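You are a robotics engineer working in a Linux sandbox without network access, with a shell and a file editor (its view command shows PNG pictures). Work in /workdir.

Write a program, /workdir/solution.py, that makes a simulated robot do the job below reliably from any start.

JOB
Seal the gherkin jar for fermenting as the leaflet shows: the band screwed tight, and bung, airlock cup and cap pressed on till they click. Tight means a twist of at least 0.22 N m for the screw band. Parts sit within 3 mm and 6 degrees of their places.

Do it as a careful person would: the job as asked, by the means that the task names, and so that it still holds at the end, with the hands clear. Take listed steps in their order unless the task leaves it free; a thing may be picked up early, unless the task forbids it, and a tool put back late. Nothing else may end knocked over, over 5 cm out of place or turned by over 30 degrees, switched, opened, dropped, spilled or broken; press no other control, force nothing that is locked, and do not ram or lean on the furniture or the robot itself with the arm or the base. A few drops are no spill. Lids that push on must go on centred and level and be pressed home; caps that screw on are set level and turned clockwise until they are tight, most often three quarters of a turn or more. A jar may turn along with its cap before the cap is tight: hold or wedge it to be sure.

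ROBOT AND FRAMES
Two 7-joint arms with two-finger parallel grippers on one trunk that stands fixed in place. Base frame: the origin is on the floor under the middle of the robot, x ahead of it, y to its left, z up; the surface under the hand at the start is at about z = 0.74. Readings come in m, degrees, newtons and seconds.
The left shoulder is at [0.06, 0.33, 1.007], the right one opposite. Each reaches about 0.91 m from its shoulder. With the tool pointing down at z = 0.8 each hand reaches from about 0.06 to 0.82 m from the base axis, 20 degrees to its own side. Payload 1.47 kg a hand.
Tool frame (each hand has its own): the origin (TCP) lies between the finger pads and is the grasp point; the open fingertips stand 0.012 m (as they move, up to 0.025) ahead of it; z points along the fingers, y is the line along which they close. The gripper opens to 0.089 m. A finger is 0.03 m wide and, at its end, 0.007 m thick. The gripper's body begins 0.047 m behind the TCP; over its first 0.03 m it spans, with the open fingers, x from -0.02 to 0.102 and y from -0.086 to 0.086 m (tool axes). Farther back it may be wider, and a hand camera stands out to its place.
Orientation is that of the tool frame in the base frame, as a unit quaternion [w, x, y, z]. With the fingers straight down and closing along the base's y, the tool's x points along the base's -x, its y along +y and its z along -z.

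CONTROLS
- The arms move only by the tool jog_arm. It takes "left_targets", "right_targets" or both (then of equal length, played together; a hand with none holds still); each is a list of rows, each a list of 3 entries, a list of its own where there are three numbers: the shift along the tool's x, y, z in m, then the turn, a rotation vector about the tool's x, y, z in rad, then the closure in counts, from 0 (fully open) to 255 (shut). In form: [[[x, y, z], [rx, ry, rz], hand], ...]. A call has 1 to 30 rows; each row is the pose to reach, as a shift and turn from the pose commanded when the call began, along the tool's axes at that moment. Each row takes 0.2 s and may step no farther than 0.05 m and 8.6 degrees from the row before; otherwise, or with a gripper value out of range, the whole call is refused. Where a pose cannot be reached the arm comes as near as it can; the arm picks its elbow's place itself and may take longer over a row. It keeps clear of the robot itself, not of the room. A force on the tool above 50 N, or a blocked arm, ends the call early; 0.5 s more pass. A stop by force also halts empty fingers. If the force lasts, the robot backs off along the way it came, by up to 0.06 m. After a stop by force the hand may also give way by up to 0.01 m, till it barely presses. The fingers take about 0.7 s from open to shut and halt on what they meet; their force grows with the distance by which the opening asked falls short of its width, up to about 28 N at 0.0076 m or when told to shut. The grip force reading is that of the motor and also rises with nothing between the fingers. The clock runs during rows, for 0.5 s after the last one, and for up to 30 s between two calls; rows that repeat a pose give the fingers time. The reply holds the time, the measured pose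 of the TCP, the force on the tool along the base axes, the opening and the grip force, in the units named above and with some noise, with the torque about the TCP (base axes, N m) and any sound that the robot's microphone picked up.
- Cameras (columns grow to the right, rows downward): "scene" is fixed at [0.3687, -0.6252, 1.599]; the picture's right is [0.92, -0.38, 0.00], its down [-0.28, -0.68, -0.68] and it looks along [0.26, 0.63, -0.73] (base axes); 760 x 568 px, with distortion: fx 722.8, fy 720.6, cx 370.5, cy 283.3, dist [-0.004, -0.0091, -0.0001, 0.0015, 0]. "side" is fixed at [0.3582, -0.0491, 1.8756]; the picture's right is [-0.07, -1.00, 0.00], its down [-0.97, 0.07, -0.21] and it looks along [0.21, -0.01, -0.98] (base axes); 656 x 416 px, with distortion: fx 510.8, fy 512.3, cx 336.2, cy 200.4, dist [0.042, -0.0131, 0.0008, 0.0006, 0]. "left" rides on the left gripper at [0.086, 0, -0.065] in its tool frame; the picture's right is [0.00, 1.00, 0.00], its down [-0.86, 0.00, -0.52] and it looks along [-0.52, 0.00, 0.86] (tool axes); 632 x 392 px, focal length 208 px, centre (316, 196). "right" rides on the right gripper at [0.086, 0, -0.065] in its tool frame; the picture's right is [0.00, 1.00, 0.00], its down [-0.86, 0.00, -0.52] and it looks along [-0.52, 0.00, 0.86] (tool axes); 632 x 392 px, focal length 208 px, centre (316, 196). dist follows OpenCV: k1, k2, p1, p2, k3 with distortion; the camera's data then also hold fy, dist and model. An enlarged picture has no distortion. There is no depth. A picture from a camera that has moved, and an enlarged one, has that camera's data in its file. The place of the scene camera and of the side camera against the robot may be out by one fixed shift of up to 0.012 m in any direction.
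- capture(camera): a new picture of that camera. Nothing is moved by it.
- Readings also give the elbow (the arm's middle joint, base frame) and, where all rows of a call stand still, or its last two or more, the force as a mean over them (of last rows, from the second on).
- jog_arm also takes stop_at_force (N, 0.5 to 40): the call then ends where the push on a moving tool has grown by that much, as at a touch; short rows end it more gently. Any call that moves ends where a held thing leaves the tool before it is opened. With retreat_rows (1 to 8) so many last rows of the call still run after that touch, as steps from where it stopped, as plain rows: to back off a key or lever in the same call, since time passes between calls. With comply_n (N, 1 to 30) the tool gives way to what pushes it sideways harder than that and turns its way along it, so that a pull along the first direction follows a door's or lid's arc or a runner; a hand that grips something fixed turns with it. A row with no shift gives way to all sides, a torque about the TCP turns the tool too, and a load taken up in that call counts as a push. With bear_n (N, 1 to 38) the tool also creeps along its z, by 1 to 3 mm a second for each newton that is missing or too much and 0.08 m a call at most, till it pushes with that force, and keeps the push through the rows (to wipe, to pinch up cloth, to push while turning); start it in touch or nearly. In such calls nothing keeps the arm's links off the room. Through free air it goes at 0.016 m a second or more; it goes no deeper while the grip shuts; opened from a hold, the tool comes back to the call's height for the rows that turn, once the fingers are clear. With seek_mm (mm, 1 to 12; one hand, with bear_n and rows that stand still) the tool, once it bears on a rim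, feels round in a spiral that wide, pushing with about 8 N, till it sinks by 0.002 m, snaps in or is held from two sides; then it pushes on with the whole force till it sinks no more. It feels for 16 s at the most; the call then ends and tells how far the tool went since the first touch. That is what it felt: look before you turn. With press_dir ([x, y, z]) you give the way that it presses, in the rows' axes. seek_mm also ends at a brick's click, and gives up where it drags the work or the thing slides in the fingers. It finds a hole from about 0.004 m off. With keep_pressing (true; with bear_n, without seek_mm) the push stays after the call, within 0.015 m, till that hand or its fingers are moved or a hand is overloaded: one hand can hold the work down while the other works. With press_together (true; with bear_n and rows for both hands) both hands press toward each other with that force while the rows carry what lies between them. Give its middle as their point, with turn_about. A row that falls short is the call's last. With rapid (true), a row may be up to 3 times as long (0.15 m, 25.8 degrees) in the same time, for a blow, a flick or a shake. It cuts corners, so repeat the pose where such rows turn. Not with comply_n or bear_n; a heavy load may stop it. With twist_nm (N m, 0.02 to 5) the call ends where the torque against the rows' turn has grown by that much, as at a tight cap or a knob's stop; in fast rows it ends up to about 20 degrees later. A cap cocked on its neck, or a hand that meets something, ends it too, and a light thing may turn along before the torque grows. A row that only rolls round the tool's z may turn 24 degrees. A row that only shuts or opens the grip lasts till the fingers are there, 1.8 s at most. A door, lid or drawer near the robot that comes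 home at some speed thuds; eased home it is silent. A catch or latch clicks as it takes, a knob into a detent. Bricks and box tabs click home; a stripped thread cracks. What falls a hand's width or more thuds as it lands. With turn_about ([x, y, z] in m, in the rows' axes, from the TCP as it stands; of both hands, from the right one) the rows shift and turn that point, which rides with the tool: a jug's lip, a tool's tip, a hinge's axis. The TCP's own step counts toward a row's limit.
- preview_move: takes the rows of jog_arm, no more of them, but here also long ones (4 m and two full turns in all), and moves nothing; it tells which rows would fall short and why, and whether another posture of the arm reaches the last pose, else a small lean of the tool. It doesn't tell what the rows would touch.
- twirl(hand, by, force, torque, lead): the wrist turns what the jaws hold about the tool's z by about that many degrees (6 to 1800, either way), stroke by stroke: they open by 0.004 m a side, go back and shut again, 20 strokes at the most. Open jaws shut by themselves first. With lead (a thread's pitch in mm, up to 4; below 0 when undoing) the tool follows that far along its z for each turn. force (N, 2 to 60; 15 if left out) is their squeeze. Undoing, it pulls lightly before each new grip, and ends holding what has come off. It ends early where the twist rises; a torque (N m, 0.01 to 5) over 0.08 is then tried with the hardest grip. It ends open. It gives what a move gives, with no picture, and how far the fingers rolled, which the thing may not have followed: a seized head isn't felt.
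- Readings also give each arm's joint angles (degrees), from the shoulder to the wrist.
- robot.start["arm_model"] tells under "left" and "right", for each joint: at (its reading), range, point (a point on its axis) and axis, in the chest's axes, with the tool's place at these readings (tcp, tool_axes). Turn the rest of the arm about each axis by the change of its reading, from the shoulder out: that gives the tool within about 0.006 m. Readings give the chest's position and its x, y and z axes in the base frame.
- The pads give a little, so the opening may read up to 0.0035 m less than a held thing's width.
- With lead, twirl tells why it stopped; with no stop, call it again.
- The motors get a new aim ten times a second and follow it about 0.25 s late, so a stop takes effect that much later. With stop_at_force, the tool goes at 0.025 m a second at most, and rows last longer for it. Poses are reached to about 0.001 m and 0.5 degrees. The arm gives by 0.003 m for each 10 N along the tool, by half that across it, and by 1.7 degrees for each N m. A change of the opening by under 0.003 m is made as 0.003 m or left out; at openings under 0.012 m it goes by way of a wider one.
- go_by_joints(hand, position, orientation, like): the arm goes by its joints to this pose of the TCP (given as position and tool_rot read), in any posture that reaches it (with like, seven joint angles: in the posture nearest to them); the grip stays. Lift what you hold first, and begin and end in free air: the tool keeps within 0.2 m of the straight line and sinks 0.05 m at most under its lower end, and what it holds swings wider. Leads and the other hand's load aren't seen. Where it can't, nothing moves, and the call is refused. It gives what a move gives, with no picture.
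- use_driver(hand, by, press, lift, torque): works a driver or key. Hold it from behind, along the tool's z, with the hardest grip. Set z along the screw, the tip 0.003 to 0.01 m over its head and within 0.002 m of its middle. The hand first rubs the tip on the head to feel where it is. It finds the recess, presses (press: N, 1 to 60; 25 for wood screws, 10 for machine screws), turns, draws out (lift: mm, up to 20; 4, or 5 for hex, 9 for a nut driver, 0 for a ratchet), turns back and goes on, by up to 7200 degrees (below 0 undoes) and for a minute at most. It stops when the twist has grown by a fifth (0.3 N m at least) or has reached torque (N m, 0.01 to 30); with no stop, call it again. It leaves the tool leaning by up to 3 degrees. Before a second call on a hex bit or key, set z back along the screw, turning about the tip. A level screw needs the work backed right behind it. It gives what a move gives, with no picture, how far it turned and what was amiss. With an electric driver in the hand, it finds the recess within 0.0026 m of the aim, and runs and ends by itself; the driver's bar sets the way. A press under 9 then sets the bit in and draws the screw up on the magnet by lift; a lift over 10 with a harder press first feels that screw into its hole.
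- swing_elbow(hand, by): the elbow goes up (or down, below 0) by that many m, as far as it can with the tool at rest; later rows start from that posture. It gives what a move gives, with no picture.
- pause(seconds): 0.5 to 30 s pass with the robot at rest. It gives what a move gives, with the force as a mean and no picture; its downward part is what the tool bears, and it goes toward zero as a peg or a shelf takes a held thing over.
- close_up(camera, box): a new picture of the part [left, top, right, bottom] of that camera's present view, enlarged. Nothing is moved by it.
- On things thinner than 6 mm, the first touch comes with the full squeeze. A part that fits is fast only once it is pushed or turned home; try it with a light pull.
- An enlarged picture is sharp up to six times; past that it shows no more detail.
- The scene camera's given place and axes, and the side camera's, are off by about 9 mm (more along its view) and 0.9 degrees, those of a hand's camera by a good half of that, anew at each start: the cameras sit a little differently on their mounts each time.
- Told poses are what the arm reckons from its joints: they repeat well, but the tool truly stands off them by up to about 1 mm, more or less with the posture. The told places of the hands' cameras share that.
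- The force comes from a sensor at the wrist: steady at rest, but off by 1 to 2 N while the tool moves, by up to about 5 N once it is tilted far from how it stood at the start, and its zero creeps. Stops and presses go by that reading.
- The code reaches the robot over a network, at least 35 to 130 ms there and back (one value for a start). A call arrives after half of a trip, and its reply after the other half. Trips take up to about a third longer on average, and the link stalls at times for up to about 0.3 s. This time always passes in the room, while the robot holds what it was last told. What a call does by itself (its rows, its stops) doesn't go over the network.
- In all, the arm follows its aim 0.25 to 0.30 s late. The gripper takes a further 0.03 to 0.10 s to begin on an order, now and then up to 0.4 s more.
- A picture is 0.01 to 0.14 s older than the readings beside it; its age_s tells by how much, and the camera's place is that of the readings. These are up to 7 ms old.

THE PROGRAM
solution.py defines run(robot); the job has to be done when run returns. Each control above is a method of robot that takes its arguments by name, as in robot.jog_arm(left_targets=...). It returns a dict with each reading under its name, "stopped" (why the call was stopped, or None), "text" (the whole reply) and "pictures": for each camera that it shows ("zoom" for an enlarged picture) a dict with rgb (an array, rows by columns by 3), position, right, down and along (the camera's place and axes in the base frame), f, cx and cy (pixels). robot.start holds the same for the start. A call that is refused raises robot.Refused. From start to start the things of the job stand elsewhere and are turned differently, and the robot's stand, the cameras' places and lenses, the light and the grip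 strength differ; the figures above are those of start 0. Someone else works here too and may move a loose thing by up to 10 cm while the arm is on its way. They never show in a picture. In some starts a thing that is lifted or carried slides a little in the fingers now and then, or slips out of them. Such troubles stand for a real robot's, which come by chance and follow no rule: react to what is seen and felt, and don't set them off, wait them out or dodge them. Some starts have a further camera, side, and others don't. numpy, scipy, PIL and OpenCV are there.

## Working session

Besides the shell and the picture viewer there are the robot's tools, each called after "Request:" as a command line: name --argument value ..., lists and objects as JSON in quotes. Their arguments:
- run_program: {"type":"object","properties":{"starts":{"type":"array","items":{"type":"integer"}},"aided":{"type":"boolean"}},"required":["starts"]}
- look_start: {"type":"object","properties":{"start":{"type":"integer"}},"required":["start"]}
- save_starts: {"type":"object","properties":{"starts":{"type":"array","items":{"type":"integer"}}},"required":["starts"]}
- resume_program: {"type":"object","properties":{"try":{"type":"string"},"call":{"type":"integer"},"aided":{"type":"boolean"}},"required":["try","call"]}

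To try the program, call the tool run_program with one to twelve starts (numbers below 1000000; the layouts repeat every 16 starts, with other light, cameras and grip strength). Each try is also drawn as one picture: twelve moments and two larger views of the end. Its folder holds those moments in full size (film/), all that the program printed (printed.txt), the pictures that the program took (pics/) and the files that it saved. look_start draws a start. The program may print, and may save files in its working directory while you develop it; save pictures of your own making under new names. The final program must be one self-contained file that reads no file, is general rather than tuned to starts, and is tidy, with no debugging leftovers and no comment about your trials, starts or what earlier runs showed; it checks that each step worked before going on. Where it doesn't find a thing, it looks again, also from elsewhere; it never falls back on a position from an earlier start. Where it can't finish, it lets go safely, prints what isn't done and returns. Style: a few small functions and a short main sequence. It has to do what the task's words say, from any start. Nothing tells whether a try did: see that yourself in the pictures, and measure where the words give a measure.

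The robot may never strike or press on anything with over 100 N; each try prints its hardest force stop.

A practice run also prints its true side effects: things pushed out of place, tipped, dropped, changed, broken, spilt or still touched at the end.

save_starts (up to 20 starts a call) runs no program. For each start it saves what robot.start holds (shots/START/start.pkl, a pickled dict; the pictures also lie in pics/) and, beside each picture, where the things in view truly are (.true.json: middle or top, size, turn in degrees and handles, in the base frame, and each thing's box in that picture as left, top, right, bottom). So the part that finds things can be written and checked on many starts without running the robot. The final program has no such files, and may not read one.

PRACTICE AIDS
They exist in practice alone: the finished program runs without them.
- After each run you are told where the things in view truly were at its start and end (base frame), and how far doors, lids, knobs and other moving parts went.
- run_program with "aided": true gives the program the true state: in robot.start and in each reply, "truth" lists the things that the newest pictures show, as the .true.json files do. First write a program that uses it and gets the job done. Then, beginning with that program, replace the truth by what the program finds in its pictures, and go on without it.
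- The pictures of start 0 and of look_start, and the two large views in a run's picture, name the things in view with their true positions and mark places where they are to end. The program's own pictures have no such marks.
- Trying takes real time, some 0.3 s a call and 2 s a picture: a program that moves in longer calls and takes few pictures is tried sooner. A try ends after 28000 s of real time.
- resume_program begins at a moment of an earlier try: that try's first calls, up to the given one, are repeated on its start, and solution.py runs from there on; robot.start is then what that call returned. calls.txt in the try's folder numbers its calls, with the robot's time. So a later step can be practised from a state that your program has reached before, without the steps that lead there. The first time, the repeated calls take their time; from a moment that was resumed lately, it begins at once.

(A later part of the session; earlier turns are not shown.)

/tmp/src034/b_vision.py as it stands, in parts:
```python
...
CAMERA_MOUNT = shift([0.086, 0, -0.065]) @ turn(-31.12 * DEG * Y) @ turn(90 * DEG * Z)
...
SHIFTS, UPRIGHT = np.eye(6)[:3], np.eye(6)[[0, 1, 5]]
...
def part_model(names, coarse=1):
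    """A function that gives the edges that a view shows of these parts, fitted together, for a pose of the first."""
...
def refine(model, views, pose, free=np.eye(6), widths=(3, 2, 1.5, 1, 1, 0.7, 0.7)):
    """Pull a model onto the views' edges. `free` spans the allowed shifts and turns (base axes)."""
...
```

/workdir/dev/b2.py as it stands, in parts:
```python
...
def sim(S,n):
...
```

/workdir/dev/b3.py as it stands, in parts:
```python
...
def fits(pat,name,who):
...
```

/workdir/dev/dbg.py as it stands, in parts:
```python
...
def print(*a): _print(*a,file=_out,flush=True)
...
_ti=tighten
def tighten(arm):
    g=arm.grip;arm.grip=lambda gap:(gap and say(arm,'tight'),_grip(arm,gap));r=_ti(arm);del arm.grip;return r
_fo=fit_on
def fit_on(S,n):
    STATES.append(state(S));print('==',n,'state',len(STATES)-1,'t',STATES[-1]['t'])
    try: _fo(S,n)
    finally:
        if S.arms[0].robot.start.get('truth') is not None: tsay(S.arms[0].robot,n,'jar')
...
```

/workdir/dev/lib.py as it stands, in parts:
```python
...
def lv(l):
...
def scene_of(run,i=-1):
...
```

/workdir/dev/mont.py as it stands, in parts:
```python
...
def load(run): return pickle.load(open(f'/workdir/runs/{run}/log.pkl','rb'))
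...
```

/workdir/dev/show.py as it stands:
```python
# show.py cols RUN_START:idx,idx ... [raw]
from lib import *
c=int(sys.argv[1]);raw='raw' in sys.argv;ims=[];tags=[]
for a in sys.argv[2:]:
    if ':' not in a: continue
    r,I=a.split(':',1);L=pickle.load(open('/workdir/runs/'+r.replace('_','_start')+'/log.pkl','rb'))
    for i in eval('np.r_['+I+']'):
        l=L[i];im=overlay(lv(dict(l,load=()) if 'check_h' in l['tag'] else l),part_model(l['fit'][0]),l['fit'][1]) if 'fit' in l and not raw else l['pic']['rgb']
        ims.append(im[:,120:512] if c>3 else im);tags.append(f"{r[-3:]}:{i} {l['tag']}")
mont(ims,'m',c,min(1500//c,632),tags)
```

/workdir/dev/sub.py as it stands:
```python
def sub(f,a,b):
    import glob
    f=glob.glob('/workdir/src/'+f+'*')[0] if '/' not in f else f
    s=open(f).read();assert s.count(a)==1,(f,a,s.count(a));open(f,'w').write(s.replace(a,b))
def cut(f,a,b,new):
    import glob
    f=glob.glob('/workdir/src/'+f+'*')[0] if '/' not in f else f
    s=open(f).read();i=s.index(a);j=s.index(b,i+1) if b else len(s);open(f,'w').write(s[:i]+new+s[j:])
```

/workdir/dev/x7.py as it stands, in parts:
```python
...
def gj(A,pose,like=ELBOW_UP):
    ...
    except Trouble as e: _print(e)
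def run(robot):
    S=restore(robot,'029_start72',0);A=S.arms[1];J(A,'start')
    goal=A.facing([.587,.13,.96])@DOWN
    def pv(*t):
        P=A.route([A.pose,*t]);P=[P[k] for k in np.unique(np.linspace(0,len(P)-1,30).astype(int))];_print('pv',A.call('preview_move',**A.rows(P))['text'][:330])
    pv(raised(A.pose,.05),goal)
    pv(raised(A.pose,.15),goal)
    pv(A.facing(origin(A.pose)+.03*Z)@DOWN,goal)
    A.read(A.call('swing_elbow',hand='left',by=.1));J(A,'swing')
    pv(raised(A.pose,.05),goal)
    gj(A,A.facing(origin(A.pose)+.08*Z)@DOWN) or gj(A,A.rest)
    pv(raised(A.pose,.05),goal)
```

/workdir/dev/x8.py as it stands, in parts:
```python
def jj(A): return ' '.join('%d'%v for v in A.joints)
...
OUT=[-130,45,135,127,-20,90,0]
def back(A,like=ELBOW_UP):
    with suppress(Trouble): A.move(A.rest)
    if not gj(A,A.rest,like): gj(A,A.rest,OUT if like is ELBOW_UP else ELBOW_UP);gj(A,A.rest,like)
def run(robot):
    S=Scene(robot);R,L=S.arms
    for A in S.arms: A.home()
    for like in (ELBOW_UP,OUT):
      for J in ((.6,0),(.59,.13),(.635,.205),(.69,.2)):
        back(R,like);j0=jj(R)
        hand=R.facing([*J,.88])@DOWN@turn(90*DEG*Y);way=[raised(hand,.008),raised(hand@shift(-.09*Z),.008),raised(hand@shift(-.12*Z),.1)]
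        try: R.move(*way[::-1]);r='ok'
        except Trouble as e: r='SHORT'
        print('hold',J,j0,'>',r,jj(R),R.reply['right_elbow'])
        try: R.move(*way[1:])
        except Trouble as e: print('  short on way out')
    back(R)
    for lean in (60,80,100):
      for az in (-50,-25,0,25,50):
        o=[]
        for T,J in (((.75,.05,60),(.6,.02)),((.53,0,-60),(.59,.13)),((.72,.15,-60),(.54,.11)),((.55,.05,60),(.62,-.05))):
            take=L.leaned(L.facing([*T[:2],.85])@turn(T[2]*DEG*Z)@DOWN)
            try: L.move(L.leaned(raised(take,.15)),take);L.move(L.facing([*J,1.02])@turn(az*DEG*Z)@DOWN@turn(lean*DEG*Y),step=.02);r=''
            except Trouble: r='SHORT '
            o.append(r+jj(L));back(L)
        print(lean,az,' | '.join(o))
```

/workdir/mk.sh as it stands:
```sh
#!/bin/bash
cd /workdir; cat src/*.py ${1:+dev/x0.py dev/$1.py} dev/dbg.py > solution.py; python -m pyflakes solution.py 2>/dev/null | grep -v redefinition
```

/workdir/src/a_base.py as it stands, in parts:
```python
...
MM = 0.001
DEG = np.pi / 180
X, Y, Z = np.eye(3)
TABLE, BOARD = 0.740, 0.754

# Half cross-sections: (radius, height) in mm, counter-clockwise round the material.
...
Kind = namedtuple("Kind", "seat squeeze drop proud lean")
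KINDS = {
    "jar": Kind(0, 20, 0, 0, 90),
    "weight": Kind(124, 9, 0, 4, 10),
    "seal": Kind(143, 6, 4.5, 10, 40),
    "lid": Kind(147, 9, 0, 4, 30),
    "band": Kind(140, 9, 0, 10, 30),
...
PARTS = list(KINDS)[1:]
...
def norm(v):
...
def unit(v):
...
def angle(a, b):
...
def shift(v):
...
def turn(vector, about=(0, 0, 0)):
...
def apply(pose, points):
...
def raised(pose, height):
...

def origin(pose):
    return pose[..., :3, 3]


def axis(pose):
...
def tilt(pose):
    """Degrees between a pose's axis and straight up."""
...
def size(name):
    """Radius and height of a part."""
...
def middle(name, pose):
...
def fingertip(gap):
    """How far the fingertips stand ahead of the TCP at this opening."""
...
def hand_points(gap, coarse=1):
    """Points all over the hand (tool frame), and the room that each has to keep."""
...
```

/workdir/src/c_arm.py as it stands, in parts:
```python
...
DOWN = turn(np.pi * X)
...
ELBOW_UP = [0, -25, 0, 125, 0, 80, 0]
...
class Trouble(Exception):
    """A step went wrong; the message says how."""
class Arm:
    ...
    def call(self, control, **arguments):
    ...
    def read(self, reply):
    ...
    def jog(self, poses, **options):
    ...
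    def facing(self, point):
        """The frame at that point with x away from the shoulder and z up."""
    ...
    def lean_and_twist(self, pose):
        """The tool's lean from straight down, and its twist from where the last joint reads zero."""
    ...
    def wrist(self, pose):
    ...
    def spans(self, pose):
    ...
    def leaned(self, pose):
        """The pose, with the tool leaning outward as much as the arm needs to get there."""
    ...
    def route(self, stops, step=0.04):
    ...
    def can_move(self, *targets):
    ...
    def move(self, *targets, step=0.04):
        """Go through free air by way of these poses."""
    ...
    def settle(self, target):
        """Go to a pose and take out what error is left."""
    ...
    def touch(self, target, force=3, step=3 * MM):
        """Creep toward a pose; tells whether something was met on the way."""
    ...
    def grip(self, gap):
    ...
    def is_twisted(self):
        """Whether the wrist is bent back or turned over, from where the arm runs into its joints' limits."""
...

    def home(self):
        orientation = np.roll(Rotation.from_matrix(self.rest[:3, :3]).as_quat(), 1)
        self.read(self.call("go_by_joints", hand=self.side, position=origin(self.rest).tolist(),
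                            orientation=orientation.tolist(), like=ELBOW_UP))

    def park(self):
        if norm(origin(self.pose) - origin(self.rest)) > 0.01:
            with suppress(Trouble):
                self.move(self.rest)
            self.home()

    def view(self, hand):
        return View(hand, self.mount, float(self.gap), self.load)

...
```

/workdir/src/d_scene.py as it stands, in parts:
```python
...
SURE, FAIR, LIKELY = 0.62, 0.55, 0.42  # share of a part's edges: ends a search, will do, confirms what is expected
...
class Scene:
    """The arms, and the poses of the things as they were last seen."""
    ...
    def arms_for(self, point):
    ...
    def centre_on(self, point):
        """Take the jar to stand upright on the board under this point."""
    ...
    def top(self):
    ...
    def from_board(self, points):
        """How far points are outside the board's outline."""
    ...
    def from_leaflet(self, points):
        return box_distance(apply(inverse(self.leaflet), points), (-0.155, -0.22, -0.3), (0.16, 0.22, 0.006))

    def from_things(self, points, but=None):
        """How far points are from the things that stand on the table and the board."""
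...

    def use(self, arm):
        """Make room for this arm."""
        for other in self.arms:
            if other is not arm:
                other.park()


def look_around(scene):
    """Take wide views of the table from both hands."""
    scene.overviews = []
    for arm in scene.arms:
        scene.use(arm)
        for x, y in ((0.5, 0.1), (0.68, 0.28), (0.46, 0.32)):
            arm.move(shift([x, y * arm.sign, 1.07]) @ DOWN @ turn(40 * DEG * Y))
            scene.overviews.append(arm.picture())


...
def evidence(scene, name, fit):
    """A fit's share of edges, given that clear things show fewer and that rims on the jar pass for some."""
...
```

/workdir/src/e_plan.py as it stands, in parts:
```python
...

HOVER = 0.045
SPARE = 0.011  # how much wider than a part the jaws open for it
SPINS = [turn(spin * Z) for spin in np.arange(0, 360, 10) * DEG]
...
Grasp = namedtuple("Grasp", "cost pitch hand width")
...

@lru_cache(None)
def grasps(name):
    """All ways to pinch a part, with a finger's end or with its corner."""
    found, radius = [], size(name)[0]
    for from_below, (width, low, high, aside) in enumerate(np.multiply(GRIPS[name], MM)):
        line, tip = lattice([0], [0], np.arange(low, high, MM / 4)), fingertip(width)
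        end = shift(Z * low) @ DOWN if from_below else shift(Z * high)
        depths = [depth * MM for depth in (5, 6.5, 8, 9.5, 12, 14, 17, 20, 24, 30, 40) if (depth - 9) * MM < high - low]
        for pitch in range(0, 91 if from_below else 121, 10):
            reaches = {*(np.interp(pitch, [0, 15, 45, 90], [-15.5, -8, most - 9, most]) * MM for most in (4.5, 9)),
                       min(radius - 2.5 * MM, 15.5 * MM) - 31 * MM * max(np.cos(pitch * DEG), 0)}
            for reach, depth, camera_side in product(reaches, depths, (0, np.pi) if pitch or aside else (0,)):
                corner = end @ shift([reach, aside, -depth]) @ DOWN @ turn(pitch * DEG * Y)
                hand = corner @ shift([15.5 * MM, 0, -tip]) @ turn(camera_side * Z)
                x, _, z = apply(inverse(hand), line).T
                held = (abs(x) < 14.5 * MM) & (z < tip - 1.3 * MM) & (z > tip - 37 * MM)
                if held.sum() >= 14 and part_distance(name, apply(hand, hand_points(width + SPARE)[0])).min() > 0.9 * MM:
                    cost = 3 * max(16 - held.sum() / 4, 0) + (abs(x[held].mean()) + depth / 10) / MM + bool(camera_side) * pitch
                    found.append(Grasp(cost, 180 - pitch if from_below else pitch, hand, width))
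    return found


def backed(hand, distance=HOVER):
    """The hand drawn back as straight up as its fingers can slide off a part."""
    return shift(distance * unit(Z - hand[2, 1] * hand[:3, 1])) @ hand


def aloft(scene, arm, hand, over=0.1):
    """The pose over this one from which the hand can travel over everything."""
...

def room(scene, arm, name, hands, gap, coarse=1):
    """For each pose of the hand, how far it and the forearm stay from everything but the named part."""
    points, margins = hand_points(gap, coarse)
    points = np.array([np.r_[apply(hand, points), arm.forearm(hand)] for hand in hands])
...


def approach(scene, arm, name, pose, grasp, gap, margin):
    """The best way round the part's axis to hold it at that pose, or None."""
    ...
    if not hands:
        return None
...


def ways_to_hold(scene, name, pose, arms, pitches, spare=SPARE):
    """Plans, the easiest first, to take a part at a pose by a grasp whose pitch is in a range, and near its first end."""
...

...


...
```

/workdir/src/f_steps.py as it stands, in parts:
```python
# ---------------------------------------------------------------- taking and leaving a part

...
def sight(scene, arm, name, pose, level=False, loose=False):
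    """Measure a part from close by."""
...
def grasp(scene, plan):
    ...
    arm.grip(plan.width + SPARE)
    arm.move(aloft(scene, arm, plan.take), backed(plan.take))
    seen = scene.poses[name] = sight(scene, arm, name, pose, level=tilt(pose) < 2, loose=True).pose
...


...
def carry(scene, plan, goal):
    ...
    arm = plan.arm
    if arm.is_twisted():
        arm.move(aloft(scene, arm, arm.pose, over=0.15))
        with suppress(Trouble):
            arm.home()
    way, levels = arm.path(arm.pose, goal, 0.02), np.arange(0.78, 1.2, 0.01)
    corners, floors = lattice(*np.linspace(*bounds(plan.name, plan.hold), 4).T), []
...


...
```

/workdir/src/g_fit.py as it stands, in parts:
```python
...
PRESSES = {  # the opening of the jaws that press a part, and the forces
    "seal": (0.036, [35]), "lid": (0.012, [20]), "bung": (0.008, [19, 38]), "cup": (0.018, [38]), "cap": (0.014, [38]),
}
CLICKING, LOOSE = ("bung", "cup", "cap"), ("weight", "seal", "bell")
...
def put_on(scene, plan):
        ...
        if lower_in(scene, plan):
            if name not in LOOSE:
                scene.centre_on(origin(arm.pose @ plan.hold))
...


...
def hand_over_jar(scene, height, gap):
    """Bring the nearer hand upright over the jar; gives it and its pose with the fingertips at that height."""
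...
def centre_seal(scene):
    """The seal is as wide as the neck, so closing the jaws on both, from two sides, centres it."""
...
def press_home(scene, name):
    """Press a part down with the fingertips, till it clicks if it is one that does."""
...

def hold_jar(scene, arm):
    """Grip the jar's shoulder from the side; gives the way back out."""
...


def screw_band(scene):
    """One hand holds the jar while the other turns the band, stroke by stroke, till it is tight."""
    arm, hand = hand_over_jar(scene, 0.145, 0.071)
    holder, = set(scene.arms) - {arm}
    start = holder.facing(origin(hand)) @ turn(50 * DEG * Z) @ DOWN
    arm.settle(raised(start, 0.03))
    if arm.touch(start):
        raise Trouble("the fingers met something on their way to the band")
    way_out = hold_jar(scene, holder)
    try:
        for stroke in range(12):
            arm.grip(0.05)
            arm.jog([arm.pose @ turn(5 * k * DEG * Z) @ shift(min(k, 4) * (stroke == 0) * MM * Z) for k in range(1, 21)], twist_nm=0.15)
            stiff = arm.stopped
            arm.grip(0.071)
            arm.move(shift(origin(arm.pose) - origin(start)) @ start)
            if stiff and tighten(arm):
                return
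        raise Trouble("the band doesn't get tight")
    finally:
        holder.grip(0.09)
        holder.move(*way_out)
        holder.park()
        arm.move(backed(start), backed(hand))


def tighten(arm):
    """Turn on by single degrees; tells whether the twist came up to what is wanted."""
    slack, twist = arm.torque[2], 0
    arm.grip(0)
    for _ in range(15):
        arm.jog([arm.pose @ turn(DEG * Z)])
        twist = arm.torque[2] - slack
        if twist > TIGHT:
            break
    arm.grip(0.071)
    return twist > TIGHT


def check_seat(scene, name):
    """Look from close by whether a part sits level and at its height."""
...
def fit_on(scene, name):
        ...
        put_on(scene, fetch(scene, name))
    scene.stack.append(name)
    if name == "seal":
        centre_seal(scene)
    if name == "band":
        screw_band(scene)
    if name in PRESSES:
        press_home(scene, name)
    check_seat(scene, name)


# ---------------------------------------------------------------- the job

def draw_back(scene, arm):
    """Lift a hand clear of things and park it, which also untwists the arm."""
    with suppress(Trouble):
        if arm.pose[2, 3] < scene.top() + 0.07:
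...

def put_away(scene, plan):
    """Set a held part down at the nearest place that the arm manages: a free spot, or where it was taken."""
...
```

```bash
cd /workdir; grep -v POSTURE runs/037*/out.txt | cut -c1-200
```

```text
hold (0.6, 0) -6 -34 -9 128 -5 85 -13 > ok 160 -83 -116 122 -17 -74 -62 [0.353, -0.382, 1.0149]
hold (0.59, 0.13) -5 -33 -9 128 -5 85 -13 > ok 175 -89 -111 106 -17 -64 -66 [0.3558, -0.3049, 0.9893]
hold (0.635, 0.205) -4 -34 -10 128 -5 85 -12 > ok 62 75 -34 80 9 -56 28 [0.2218, -0.0831, 1.041]
hold (0.69, 0.2) -5 -34 -10 128 -5 85 -13 > ok 50 78 -23 63 7 -49 18 [0.2651, -0.114, 1.0161]
hold (0.6, 0) -136 49 141 126 -28 94 13 > ok -120 -60 146 120 8 -80 27 [0.2241, -0.105, 1.1139]
hold (0.59, 0.13) -141 46 143 127 -25 92 10 > ok -115 -64 148 104 8 -71 26 [0.2071, -0.0849, 1.092]
hold (0.635, 0.205) -136 48 141 126 -28 94 12 > ok -120 -73 150 79 7 -57 24 [0.2299, -0.089, 1.0468]
hold (0.69, 0.2) -137 48 141 126 -27 94 12 > ok -120 -83 136 65 12 -48 36 [0.2419, -0.0939, 1.0031]
60 -50 -49 46 82 113 13 25 -75 | -11 4 16 120 73 53 -112 | -17 -3 24 127 75 57 -114 | -32 49 74 100 11 28 -73
60 -25 -50 35 83 128 0 -6 -42 | 3 -4 13 129 95 25 -110 | -3 -12 22 137 97 29 -110 | -30 37 70 116 1 -2 -43
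60 0 49 8 -23 131 -13 -19 13 | 11 0 8 118 -173 -2 173 | 3 -8 23 126 162 -1 -158 | 49 18 -24 116 -38 -17 39
60 25 49 6 -17 118 -91 22 107 | 32 -4 -8 129 -96 24 111 | 43 -11 -14 137 -96 27 111 | 33 15 2 107 -88 23 103
60 50 56 13 -14 109 -71 50 108 | 46 3 -10 120 -74 53 112 | 58 -2 -16 127 -75 56 114 | 43 23 4 94 -73 55 105
80 -50 -53 74 89 119 5 15 -84 | -20 9 21 124 93 66 -132 | -31 2 32 131 94 69 -133 | -38 70 85 106 15 18 -91
80 -25 -46 55 76 132 -24 -28 -38 | -9 -2 19 135 127 45 -143 | -21 -11 34 144 127 50 -139 | -34 61 76 120 -14 -23 -49
80 0 46 20 -18 134 -3 -54 8 | 87 -11 -66 135 -175 31 165 | -45 31 80 153 13 -65 -35 | 58 30 -30 122 -6 -50 18
80 25 81 10 -46 123 -127 37 147 | 40 -2 -10 135 -128 45 144 | 73 -12 -37 144 -127 51 139 | 40 16 0 112 -126 40 139
80 50 72 18 -27 112 -91 59 129 | 53 8 -12 124 -94 67 132 | 69 2 -22 132 -94 69 133 | 49 26 0 100 -96 65 125
100 -50 -53 101 92 119 0 14 -96 | -29 20 27 125 103 81 -147 | -42 17 42 132 100 80 -148 | -39 96 92 107 14 17 -107
100 -25 -41 78 70 126 -48 -42 -40 | -26 7 32 140 137 72 -161 | -36 0 44 148 138 75 -158 | -33 92 80 116 -41 -30 -55
   refused 65 27 -112 105 -153 -86 129 [0, -25, 0, 125, 0, 80, 0]
100 0 41 38 -13 125 2 -83 7 | 73 55 -62 139 10 -86 45 | -23 45 54 146 -7 -92 -35 | 53 45 -24 113 4 -75 15
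   refused 66 28 -113 105 -153 -86 128 [0, -25, 0, 125, 0, 80, 0]
100 25 106 113 -99 133 -9 -29 119 | 45 6 -9 141 -139 73 159 | 117 100 -83 152 19 -34 86 | 45 22 -1 117 -141 67 156
100 50 84 32 -39 113 -99 70 146 | 61 19 -17 125 -105 84 146 | 87 16 -37 132 -101 82 148 | 55 33 -3 101 -111 81 139
```

```bash
cd /workdir; python - <<'E'
s=open('dev/x8.py').read();s=s[:s.index('    for like in (ELBOW_UP,OUT)')]+'''    for az in (-20,0,15,30,45,60):
      o=[]
      for J in ((.53,0),(.6,0),(.54,.11),(.59,.13),(.634,.206),(.68,.19),(.64,.07)):
        back(R)
        hand=R.facing([*J,.88])@turn(R.sign*az*DEG*Z)@DOWN@turn(90*DEG*Y)@shift(-.003*Z);way=[raised(hand,.008),raised(hand@shift(-.09*Z),.008),raised(hand@shift(-.12*Z),.1)]
        r='' if R.can_move(*way[::-1]) else 'PV '
        try: R.move(way[2],way[1]);R.touch(way[0])
        except Trouble as e: r+='SHORT '
        r+=jj(R)
        try: R.move(*way[1:]);R.move(R.rest);r+=' tw'*bool(R.is_twisted())
        except Trouble as e: r+=' OUT'
        o.append(r)
      print(az,' | '.join(o))
'''
open('dev/x9.py','w').write(s)
E
./mk.sh x9
```

```text
(no output)
```

Request:
run_program --starts '[106]' --aided true

```text
start 106: the program ran to its end; ended at 855 s after 300 calls; force stops 0; side effects: none; picture: runs/038_start106/film.png
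truly, at the start (base frame, m): gherkin jar middle [0.689, -0.211, 0.829], turned -178.0 degrees; pickle weight middle [0.668, 0.129, 0.765], turned -122.0 degrees; rubber jar seal middle [0.564, 0.038, 0.754], turned -20.0 degrees; holed jar lid middle [0.754, 0.171, 0.764], turned 125.0 degrees; airlock bell middle [0.78, -0.317, 0.777], turned 47.0 degrees; screw band middle [0.791, 0.277, 0.759], turned -57.0 degrees; rubber bung middle [0.598, -0.116, 0.764], turned 178.0 degrees; airlock cup middle [0.859, 0.081, 0.759], turned 101.0 degrees; airlock cap middle [0.594, -0.25, 0.761], turned 151.0 degrees
truly, at the end (base frame, m): gherkin jar middle [0.689, -0.211, 0.829], turned -178.0 degrees; pickle weight middle [0.668, 0.129, 0.765], turned -122.0 degrees; rubber jar seal middle [0.564, 0.038, 0.754], turned -20.0 degrees; holed jar lid middle [0.754, 0.171, 0.764], turned 125.0 degrees; airlock bell middle [0.78, -0.317, 0.777], turned 47.0 degrees; screw band middle [0.791, 0.277, 0.759], turned -57.0 degrees; rubber bung middle [0.598, -0.116, 0.764], turned 178.0 degrees; airlock cup middle [0.859, 0.081, 0.759], turned 101.0 degrees; airlock cap middle [0.594, -0.25, 0.761], turned 151.0 degrees
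```

```bash
cd /workdir; grep -v POSTURE runs/038*/out.txt | cut -c1-330
```

```text
-20 131 -102 -109 141 -24 -40 -87 | 136 -105 -103 129 -21 -36 -88 | 71 37 -39 124 157 76 -149 | 65 43 -35 113 157 71 -147 | 52 51 -20 89 153 58 -148 | 45 54 -15 82 150 54 -148 | 63 45 -39 112 159 72 -144
   refused 88 -43 -63 106 142 -94 -150 [0, -25, 0, 125, 0, 80, 0]
   refused 88 -43 -63 106 142 -94 -150 [-130, 45, 135, 127, -20, 90, 0]
0 154 -93 -112 136 -21 -78 -76 tw | 159 -85 -115 123 -17 -74 -64 tw | 170 -90 -111 119 -17 -70 -70 tw | 175 -89 -111 107 -17 -64 -66 tw | SHORT 175 -115 -86 103 -18 -53 -101 tw | SHORT 175 -115 -84 98 -17 -51 -100 tw | 171 -85 -116 106 -16 -65 -60 tw
15 69 53 -24 131 32 -81 17 tw | 39 54 2 116 25 -82 -6 | 42 56 12 111 21 -81 -14 | 36 62 18 98 19 -76 -21 | 40 74 21 70 19 -62 -31 | 37 80 26 59 17 -57 -36 | 25 64 24 97 16 -76 -27
30 5 33 46 137 -142 90 150 | 9 37 37 124 -143 84 148 | 21 39 37 121 -144 83 146 | 31 42 23 108 -141 75 148 | 31 56 29 86 -145 68 137 | -92 -111 85 79 29 0 82 | 21 43 28 108 -142 76 145
45 23 36 36 126 -122 96 150 | 14 45 41 115 -129 97 141 | 26 47 40 111 -131 96 140 | 35 49 28 98 -127 86 139 | 45 60 17 72 -123 75 132 | 46 65 12 62 -119 70 129 | 25 50 32 98 -129 88 137
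60 34 41 29 113 -106 102 147 | 41 45 16 99 -103 94 142 | 44 50 25 95 -110 98 139 | 49 56 16 81 -108 91 134 | -95 -95 100 49 -11 52 104 | PV SHORT -115 -97 101 19 -13 65 101 | -82 -91 102 84 -15 39 110
```

```bash
cd /workdir; grep -E 'go_by' runs/036_start105/calls.txt | sed -n '8,24p' | cut -c1-100 | tr '\n' ';'; echo; awk '$2>526 && $2<531' runs/036_start105/calls.txt; cd dev; cat > j2.py <<'E'
from lib import *
r='/workdir/runs/036_start105';F=pickle.load(open(r+'/fits.pkl','rb'))[0];L=pickle.load(open(r+'/log.pkl','rb'))
for f in F:
    if f['name'][0]=='jar' and f['who']=='sight':
        V=[lv(L[n]) for n in f['views']];g=refine(part_model(['jar']),V,shift([.6107,-.0134,.7546]),SHIFTS);h=refine(part_model(['jar']),V,f['pose'],SHIFTS)
        print(f['views'],origin(h.pose)*1e3,round(h.share,2),origin(g.pose)*1e3,round(g.share,2))
E
python j2.py; cd ..; python dev/show.py 2 036_105:38,39,36,37
```

```text
112 173.1 s go_by_joints;141 210.6 s go_by_joints;199 291.3 s go_by_joints;252 356.2 s go_by_joints;283 392.6 s go_by_joints;325 456.4 s go_by_joints;368 519.4 s go_by_joints;385 541.0 s go_by_joints;402 565.5 s go_by_joints;408 580.5 s go_by_joints;416 591.7 s go_by_joints;424 604.3 s go_by_joints;430 618.8 s go_by_joints;436 629.1 s go_by_joints;493 701.0 s go_by_joints;525 752.8 s go_by_joints;611 907.9 s go_by_joints;
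373 527.5 s jog_arm
374 527.7 s capture
375 527.8 s capture
376 528.9 s pause
377 529.9 s jog_arm
[34, 35] [682.7164 -16.8309 754.6606] 0.75 [611.2324 -14.3703 754.8414] 0.08
[36, 37] [610.8297 -13.2623 754.6374] 0.77 [610.6572 -13.4127 754.6353] 0.77
[38, 39] [612.5308 -15.3569 756.0613] 0.65 [611.3414 -14.0402 754.0069] 0.45
[44, 45] [612.0307 -14.9113 755.4502] 0.62 [611.6694 -14.6079 754.9483] 0.59
[47, 48] [612.3283 -15.1276 755.1763] 0.59 [611.6744 -14.537  754.5792] 0.54
[50, 51] [612.18   -15.0776 755.2009] 0.6 [611.6829 -14.5511 754.6393] 0.56
[57, 58] [611.3125 -13.0641 755.5747] 0.71 [611.3104 -13.0678 755.5717] 0.71
[65, 66] [610.8282 -12.583  756.3055] 0.61 [610.8887 -13.079  755.0041] 0.54
```

View /workdir/pics/m.png

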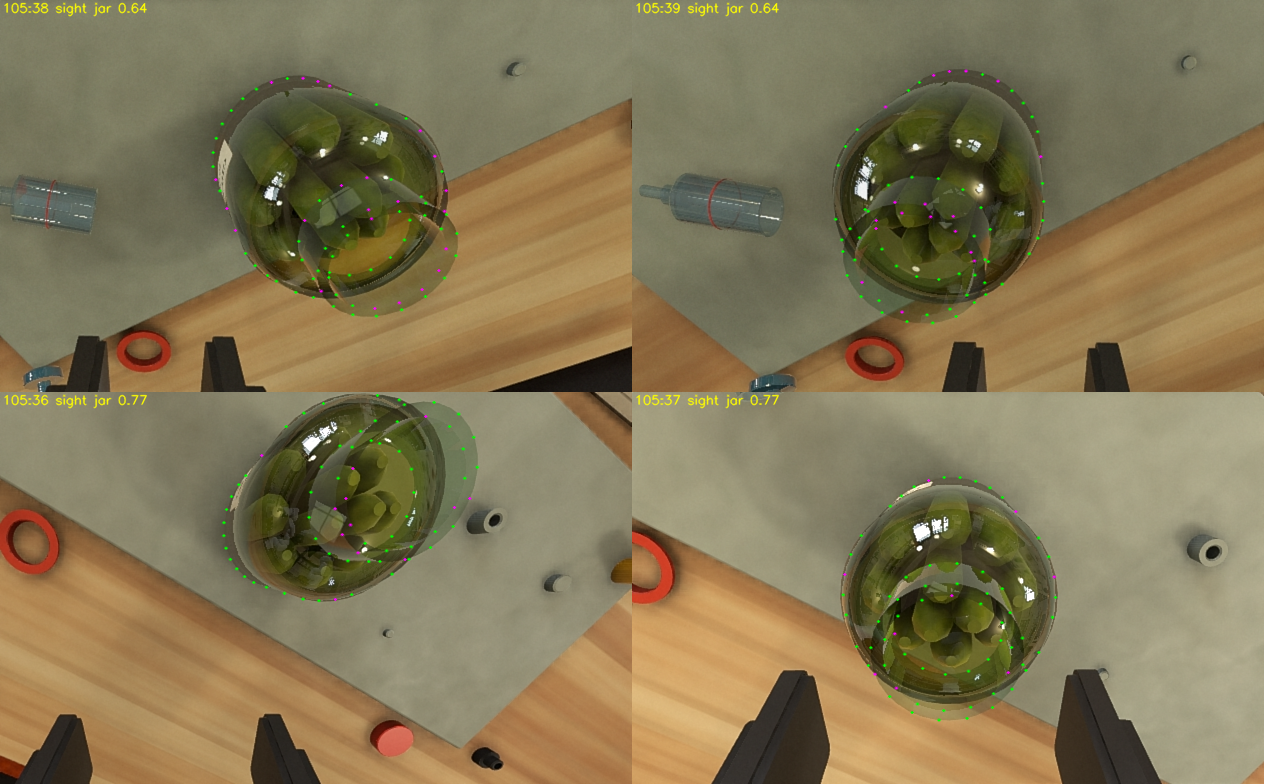

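```bash
cd /workdir; python - <<'E'
s=open('dev/x7.py').read();s=s[:s.index('def run')]+'''def run(robot):
    S=Scene(robot);A=S.arms[1];J(A,'start')
    if gj(A,A.rest): return
    A.move(A.rest@turn(25*DEG*Y));J(A,'leaned');gj(A,A.rest)
'''
open('dev/x7.py','w').write(s)
E
./mk.sh x7; cd dev; cat > j3.py <<'E'
from b2 import *
S=scene_of('036_107',10);p=S.poses['bell'];m=middle('bell',p);print(m,axis(p),S.from_leaflet(m),S.from_board(m),origin(S.leaflet))
A=S.arms[0]
for g in grasps('bell'):
    if g.pitch==90 and g.cost<45:
        H=[p@s@g.hand for s in SPINS];H=[h for h in H if axis(h)[2]<-.8];print(round(g.cost),origin(g.hand)*1e3,[(round(np.arcsin(axis(h)[0])/DEG),int(A.spans(backed(h))),round(room(S,A,'bell',[h],.033)[0]*1e3),round(A.lean_and_twist(h)[1]/DEG)) for h in H])
E
python j3.py | head -8
```

```text
[ 0.8113 -0.3134  0.7524] [0.0593 0.9982 0.0129] 0.00454494513557136 0.04337657455242948 [ 0.9001 -0.2384  0.876 ]
44 [-20.675   0.     45.   ] [(0, 0, -29, 84), (-10, 0, -42, 84), (-20, 0, -53, 84), (-30, 0, -63, 84), (30, 1, -11, 83), (20, 1, -14, 83), (10, 1, -16, 84)]
39 [-20.675   0.     43.5  ] [(0, 0, -29, 84), (-10, 0, -42, 84), (-20, 0, -53, 84), (-30, 0, -63, 84), (30, 1, -11, 84), (20, 1, -14, 84), (10, 1, -16, 84)]
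34 [-20.675   0.     42.   ] [(0, 0, -29, 84), (-10, 0, -42, 84), (-20, 0, -53, 84), (-30, 0, -63, 84), (30, 1, -11, 84), (20, 1, -14, 84), (10, 1, -16, 84)]
25 [-20.675   0.     39.5  ] [(0, 0, -29, 84), (-10, 0, -42, 84), (-20, 0, -53, 84), (-30, 0, -63, 84), (30, 1, -11, 84), (20, 1, -14, 84), (10, 1, -16, 84)]
19 [-20.675   0.     37.5  ] [(0, 0, -29, 84), (-10, 0, -42, 84), (-20, 0, -53, 84), (-30, 0, -63, 85), (30, 1, -11, 84), (20, 1, -14, 84), (10, 1, -16, 84)]
8 [-20.675   0.     34.5  ] [(0, 0, -29, 84), (-10, 0, -42, 85), (-20, 0, -53, 85), (-30, 0, -63, 85), (30, 1, -11, 84), (20, 1, -14, 84), (10, 1, -16, 84)]
7 [-20.675   0.     31.5  ] [(0, 0, -29, 85), (-10, 0, -42, 85), (-20, 0, -53, 85), (-30, 0, -63, 85), (30, 1, -11, 84), (20, 1, -14, 85), (10, 1, -16, 85)]Exception ignored on flushing sys.stdout:
BrokenPipeError: [Errno 32] Broken pipe
```

Request:
resume_program --try "036_start105" --call 373 --aided true

```text
start 105: the program ran to its end; ended at 536 s after 3 calls; force stops 0; side effects: none; picture: runs/039_start105/film.png
truly, at the start (base frame, m): gherkin jar middle [0.682, -0.017, 0.829], turned 167.0 degrees; pickle weight middle [0.513, 0.271, 0.759], turned -65.0 degrees; rubber jar seal middle [0.492, 0.171, 0.745], turned -108.0 degrees; holed jar lid middle [0.801, -0.032, 0.757], turned -117.0 degrees; airlock bell middle [0.736, -0.304, 0.777], turned -107.0 degrees; screw band middle [0.794, 0.212, 0.76], turned 16.0 degrees; rubber bung middle [0.534, -0.372, 0.75], turned -29.0 degrees; airlock cup middle [0.669, 0.154, 0.771], turned -38.0 degrees; airlock cap middle [0.499, -0.254, 0.747], turned -28.0 degrees
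truly, at the end (base frame, m): gherkin jar middle [0.611, -0.013, 0.829], turned 166.0 degrees; pickle weight middle [0.612, -0.012, 0.889], turned -100.0 degrees; rubber jar seal middle [0.611, -0.012, 0.902], turned -135.0 degrees; holed jar lid middle [0.449, 0.049, 0.75], turned -141.0 degrees; airlock bell middle [0.736, -0.304, 0.777], turned -107.0 degrees; screw band middle [0.794, 0.212, 0.76], turned 15.0 degrees; rubber bung middle [0.534, -0.372, 0.75], turned -29.0 degrees; airlock cup middle [0.671, 0.152, 0.771], turned -41.0 degrees; airlock cap middle [0.499, -0.254, 0.747], turned -28.0 degrees
start [ -92   44  117  107  142  -94 -151] [0.1  0.52 1.24] [0.351 0.43  1.079] []
went [ -5 -34 -10 128  -5  85 -13] [-0.06  0.33  1.28] [0.35 0.43 1.08] []
```

```bash
cd /workdir/dev; cat > /tmp/ed.py <<'E'
from sub import *
sub('a','"weight": Kind(124, 9, 0, 4, 10)','"weight": Kind(124, 9, 0, 14, 10)')
sub('d','(0.16, 0.22, 0.006))','(0.16, 0.22, 0.003))')
cut('c','    def home(self):','    def view(self','''    def home(self):
        """Go by the joints to the rest pose with the elbow up; if that is refused, lean the tool and ask again."""
        orientation = np.roll(Rotation.from_matrix(self.rest[:3, :3]).as_quat(), 1)
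        for lean in (20, 40, 60, 0):
            with suppress(Trouble):
                return self.read(self.call("go_by_joints", hand=self.side, position=origin(self.rest).tolist(),
                                           orientation=orientation.tolist(), like=ELBOW_UP))
            with suppress(Trouble):
                self.move(self.rest @ turn(lean * DEG * Y))

''')
cut('d','    def use(self, arm):','def look_around','''    def aloft(self, arm, hand, over=0.1):
        """The pose over this one from which the hand can travel over everything."""
        hover = backed(hand)
        return arm.leaned(raised(hover, max(self.top() + over - hover[2, 3], 0)))

    def lift(self, arm):
        if arm.pose[2, 3] < self.top() + 0.06:
            arm.move(arm.leaned(backed(arm.pose)), self.aloft(arm, arm.pose), step=0.02)

    def park(self, arm):
        """Lift a hand clear of things and take it to its rest, which also untwists the arm."""
        if arm.is_twisted() or norm(origin(arm.pose) - origin(arm.rest)) > 0.01:
            with suppress(Trouble):
                self.lift(arm)
            with suppress(Trouble):
                arm.move(arm.rest)
            arm.home()

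    def use(self, arm):
        """Make room for this arm, and untwist it."""
        for other in self.arms:
            if other is not arm or arm.is_twisted():
                self.park(other)


''')
cut('e','def backed','def room','')
sub('e','HOVER = 0.045\n','')
sub('a','TABLE, BOARD = 0.740, 0.754\n','TABLE, BOARD = 0.740, 0.754  # heights of their tops\nHOVER = 0.045\n')
sub('a','def origin(pose)','''def backed(hand, distance=HOVER):
    """The hand drawn back as straight up as its fingers can slide off a part."""
    return shift(distance * unit(Z - hand[2, 1] * hand[:3, 1])) @ hand


def origin(pose)''')
cut('g','def draw_back','def put_away','')
import glob,re
for f in glob.glob('/workdir/src/[efg]*.py'):
    s=open(f).read();s=s.replace('aloft(scene, ','scene.aloft(').replace('draw_back(scene, ','scene.park(');s=re.sub(r'(\w+)\.park\(\)',r'scene.park(\1)',s);open(f,'w').write(s)
sub('e','''@lru_cache(None)
def grasps(name):
    """All ways to pinch a part, with a finger's end or with its corner."""
    found, radius = [], size(name)[0]
''','''def side_grasps(name):
    """Ways to pinch a part across its axis, with a finger's end or with its corner."""
    radius = size(name)[0]
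''')
sub('e','''                    found.append(Grasp(cost, 180 - pitch if from_below else pitch, hand, width))
    return found
''','''                    yield Grasp(cost, 180 - pitch if from_below else pitch, hand, width)


def end_grasps(name):
    """Ways to pinch a part by its two ends, for one that has rolled against something."""
    height = size(name)[1]
    for reach, aside, camera_side in product((7, 3), (0, -7, 7, -12, 12), (0, np.pi)):
        hand = shift(height / 2 * Z) @ turn(90 * DEG * X) @ shift([aside * MM, 0, reach * MM - fingertip(height)])
        yield Grasp(200 + abs(aside), 90, hand @ turn(camera_side * Z), height)


@lru_cache(None)
def grasps(name):
    return [*side_grasps(name), *(end_grasps(name) if name in PARTS else ())]
''')
cut('e','def approach','def ways_to_hold','''def strain(arm, hand):
    """How awkward a pose is. A tool that points along the forearm flips the wrist, so it had better point outward."""
    ahead, aside, _ = axis(hand) @ arm.facing(origin(hand))[:3, :3]
    stretch = max(norm(arm.wrist(hand) - arm.shoulder), 0.55)
    in_line = max(ahead - 0.65, 0) + 0.15 * max(-arm.sign * aside - 0.4, 0)
    return abs(arm.lean_and_twist(hand)[1]) + 4 * angle(axis(hand), -Z) + 10 * stretch + 10 * in_line


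def approach(scene, arm, name, pose, grasp, gap, margin):
    """The best way round the part's axis to hold it at that pose, or None."""
    hands = [hand for hand in (pose @ spin @ grasp for spin in SPINS)
             if axis(hand @ CAMERA_MOUNT)[2] < -0.3 and abs(hand[2, 1]) < 0.8 and hand[1, 3] * arm.sign > -0.25
             and abs(arm.lean_and_twist(hand)[1]) < 140 * DEG and arm.spans(backed(hand))]
    if not hands:
        return None
    hands = np.array(hands)[room(scene, arm, name, hands, gap, coarse=5) > margin]
    points = hand_points(gap, 5)[0]
    costs = [strain(arm, hand) - 200 * min(scene.from_things(apply(hand, points), name).min(), 0.02) for hand in hands]
    for hand in hands[np.argsort(costs)]:
        way = [hand, *arm.route([hand, backed(hand), scene.aloft(arm, hand)], step=0.02)]
        if arm.spans(way[-1]) and all(room(scene, arm, name, [step], gap)[0] > margin for step in way):
            return hand
    return None


''')
sub('f','''        with suppress(Trouble):
            arm.home()
''','''        arm.home()
''')
sub('g','''    if arm.is_twisted():
        scene.park(arm)
''','')
sub('g','''    arm.move(scene.aloft(arm, raised(arm.pose, -HOVER)), scene.aloft(arm, hand))
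''','''    scene.lift(arm)
    arm.move(scene.aloft(arm, hand))
''')
cut('g','def hold_jar','def tighten','''def hold_jar(arm, hand):
    """Grip the jar's shoulder from the side."""
    arm.grip(0.09)
    arm.move(*way_out(hand)[:0:-1])
    if arm.touch(way_out(hand)[0], force=4):
        raise Trouble("the fingers met something on their way to the jar")
    arm.touch(hand, force=6)
    arm.grip(0.075)


def way_out(hand):
    return [raised(hand @ shift(-back * Z), up) for back, up in ((0, 0.008), (0.09, 0.008), (0.12, 0.1))]


def turn_band(arm, start):
    """Turn the band, stroke by stroke, till it is tight. The first stroke also pushes it onto the thread."""
    for stroke in range(12):
        arm.grip(0.05)
        push = MM * Z * (stroke == 0)
        arm.jog([arm.pose @ turn(5 * k * DEG * Z) @ shift(min(k, 4) * push) for k in range(1, 21)], twist_nm=0.15)
        stiff = arm.stopped
        arm.grip(0.071)
        arm.move(shift(origin(arm.pose) - origin(start)) @ start)
        if stiff and tighten(arm):
            return
    raise Trouble("the band doesn't get tight")


''')
cut('g','def check_seat','def fit_on','''def screw_band(scene):
    """One hand holds the jar while the other turns the band."""
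    arm, hand = hand_over_jar(scene, 0.145, 0.071)
    holder, = set(scene.arms) - {arm}
    frame = holder.facing(origin(hand)) @ turn(holder.sign * 45 * DEG * Z)
    start = frame @ turn(50 * DEG * Z) @ DOWN
    hold = raised(frame, BOARD + 0.126 - frame[2, 3]) @ DOWN @ turn(90 * DEG * Y) @ shift(-0.003 * Z)
    arm.settle(raised(start, 0.03))
    if arm.touch(start):
        raise Trouble("the fingers met something on their way to the band")
    try:
        hold_jar(holder, hold)
        turn_band(arm, start)
    finally:
        holder.grip(0.09)
        holder.move(*way_out(holder.pose))
        scene.park(holder)
    arm.move(backed(start), backed(hand))


def check_seat(scene, name, home=True):
    """Look from close by whether a part sits level and at its height; or, before it is home, nearly so."""
    seat = scene.seat(name)
    proud, lean = (3.5 * MM, 6) if home else (KINDS[name].proud * MM, 10)
    arm = scene.arms_for(origin(seat))[0]
    scene.use(arm)
    scene.lift(arm)
    arm.move(arm.leaned(arm.facing([*seat[:2, 3], scene.top() + 0.07]) @ DOWN))
    fit = sight(scene, arm, name, raised(seat, 0 if home else proud / 2))
    scene.poses[name] = fit.pose
    if evidence(scene, name, fit) < FAIR or abs(fit.pose[2, 3] - seat[2, 3]) > proud or tilt(fit.pose) > lean:
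        raise Trouble(f"the {name} isn't seated")
    if home and name not in ("weight", "bell"):
        scene.centre_on(middle(name, fit.pose))


''')
cut('g','    scene.stack.append(name)\n','# -------------','''    scene.stack.append(name)
    if name in (*CLICKING, "lid", "band"):
        check_seat(scene, name, home=False)
    if name == "seal":
        centre_seal(scene)
    if name == "band":
        screw_band(scene)
    if name in PRESSES:
        press_home(scene, name)
    check_seat(scene, name)
    for arm in scene.arms:
        scene.park(arm)


''')
sub('g','if name in (*CLICKING, "lid", "band"):','if name not in LOOSE:')
E
PYTHONPATH=. python /tmp/ed.py && cd .. && { ./mk.sh; cd dev; cat > j3.py <<'E'
from b2 import *
S=scene_of('036_107',10);print(sim(S,'bell'))
E
python j3.py; python b2.py 2>&1 | tail -20; }
```

```text
bell PASS r90w46:60/-5>11/-45 l10w22:90/11>10/3
48 5s jar l0w57:1/-3>0/-3 7cm 0.004; cup l80w34:22/-44>80/49; bell r10w22:11/-5>10/4
49 3s jar r0w57:0/-1>0/3 9cm 0.004; cup r70w34:22/-56>70/-48; bell r0w22:0/-33>0/3
50 5s jar l0w57:0/-4>0/-2 15cm 0.004; cup r80w34:22/123>80/-56; bell r10w22:10/-1>10/-5
51 4s jar l40w57:26/3>40/-4 19cm 0.004; cup r80w34:9/53>80/-48; bell r0w22:0/-0>0/3
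52 4s jar l0w57:0/-4>0/1 8cm 0.004; cup l100w34:14/20>100/53; bell r0w22:0/40>0/-5
53 3s jar r0w57:1/-4>0/4 4cm 0.004; cup l60w34:30/-112>60/47; bell r0w22:0/-1>0/4
54 4s jar l0w57:2/-4>0/-1 8cm 0.004; cup r70w34:22/-95>70/-46; bell r10w22:10/-4>10/-5
55 4s jar l0w57:0/-5>0/-5 4cm 0.004; weight r0w14:1/2>0/1 + l0w14:0/-12>0/-5; lid PASS r160w52:17/-2>77/-91 l0w24:90/11>0/-5; cup r60w34:30/111>60/-47; bell PASS r180w22:0/2>90/-16 l0w22:90/11>0/-5
56 4s jar l10w57:10/5>10/1 22cm 0.004; cup l100w34:22/15>100/52; bell PASS r180w22:0/-4>90/-16 l0w22:90/11>0/1
58 9s jar r20w57:20/-1>20/-3 42cm 0.055; weight l10w14:10/-41>10/-2 + l0w14:0/-2>0/2; cup jar l10w57:10/2>10/-3 30cm 0.004 + l120w34:33/31>30/45 + r90w34:20/-34>90/-54; bell r10w22:7/1>10/-2
59 4s jar l0w57:0/-2>0/3 10cm 0.004; cup r70w34:22/-103>70/-51; bell PASS r120w22:31/-93>41/-119 l0w22:90/11>0/3
60 7s jar r0w57:0/3>0/-4 8cm 0.004; cup r60w34:30/-99>60/-45; bell r90w22:11/98>0/-42 + PASS l110w22:20/39>41/-36 r20w22:90/-11>20/-4
41 5s jar r10w57:10/3>10/0 7cm 0.004; lid l60w24:35/3>60/47 + r0w24:0/-4>0/0; band l40w60:16/1>40/3 + r0w60:0/5>0/0; bung PASS r180w14:0/-5>90/-16 l0w23:90/11>0/2; cup l70w34:22/-112>70/53; bell r0w22:0/-2>0/0
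42 9s jar r20w57:20/-1>20/-3 42cm 0.055; weight l10w14:10/-41>10/5 + l0w14:0/5>0/2; cup jar l10w57:10/3>10/-3 30cm 0.004 + l120w34:35/32>30/34 + r60w34:30/-41>60/-43; bell r10w22:10/-1>10/-2
13 8s jar l0w57:0/-4>0/1 7cm 0.004; cup l40w34:49/35>40/-87; bell r20w22:20/-1>20/0
14 3s jar r0w57:0/1>0/2 5cm 0.004; cup r80w34:14/94>80/-49; bell r0w22:0/-3>0/2
```

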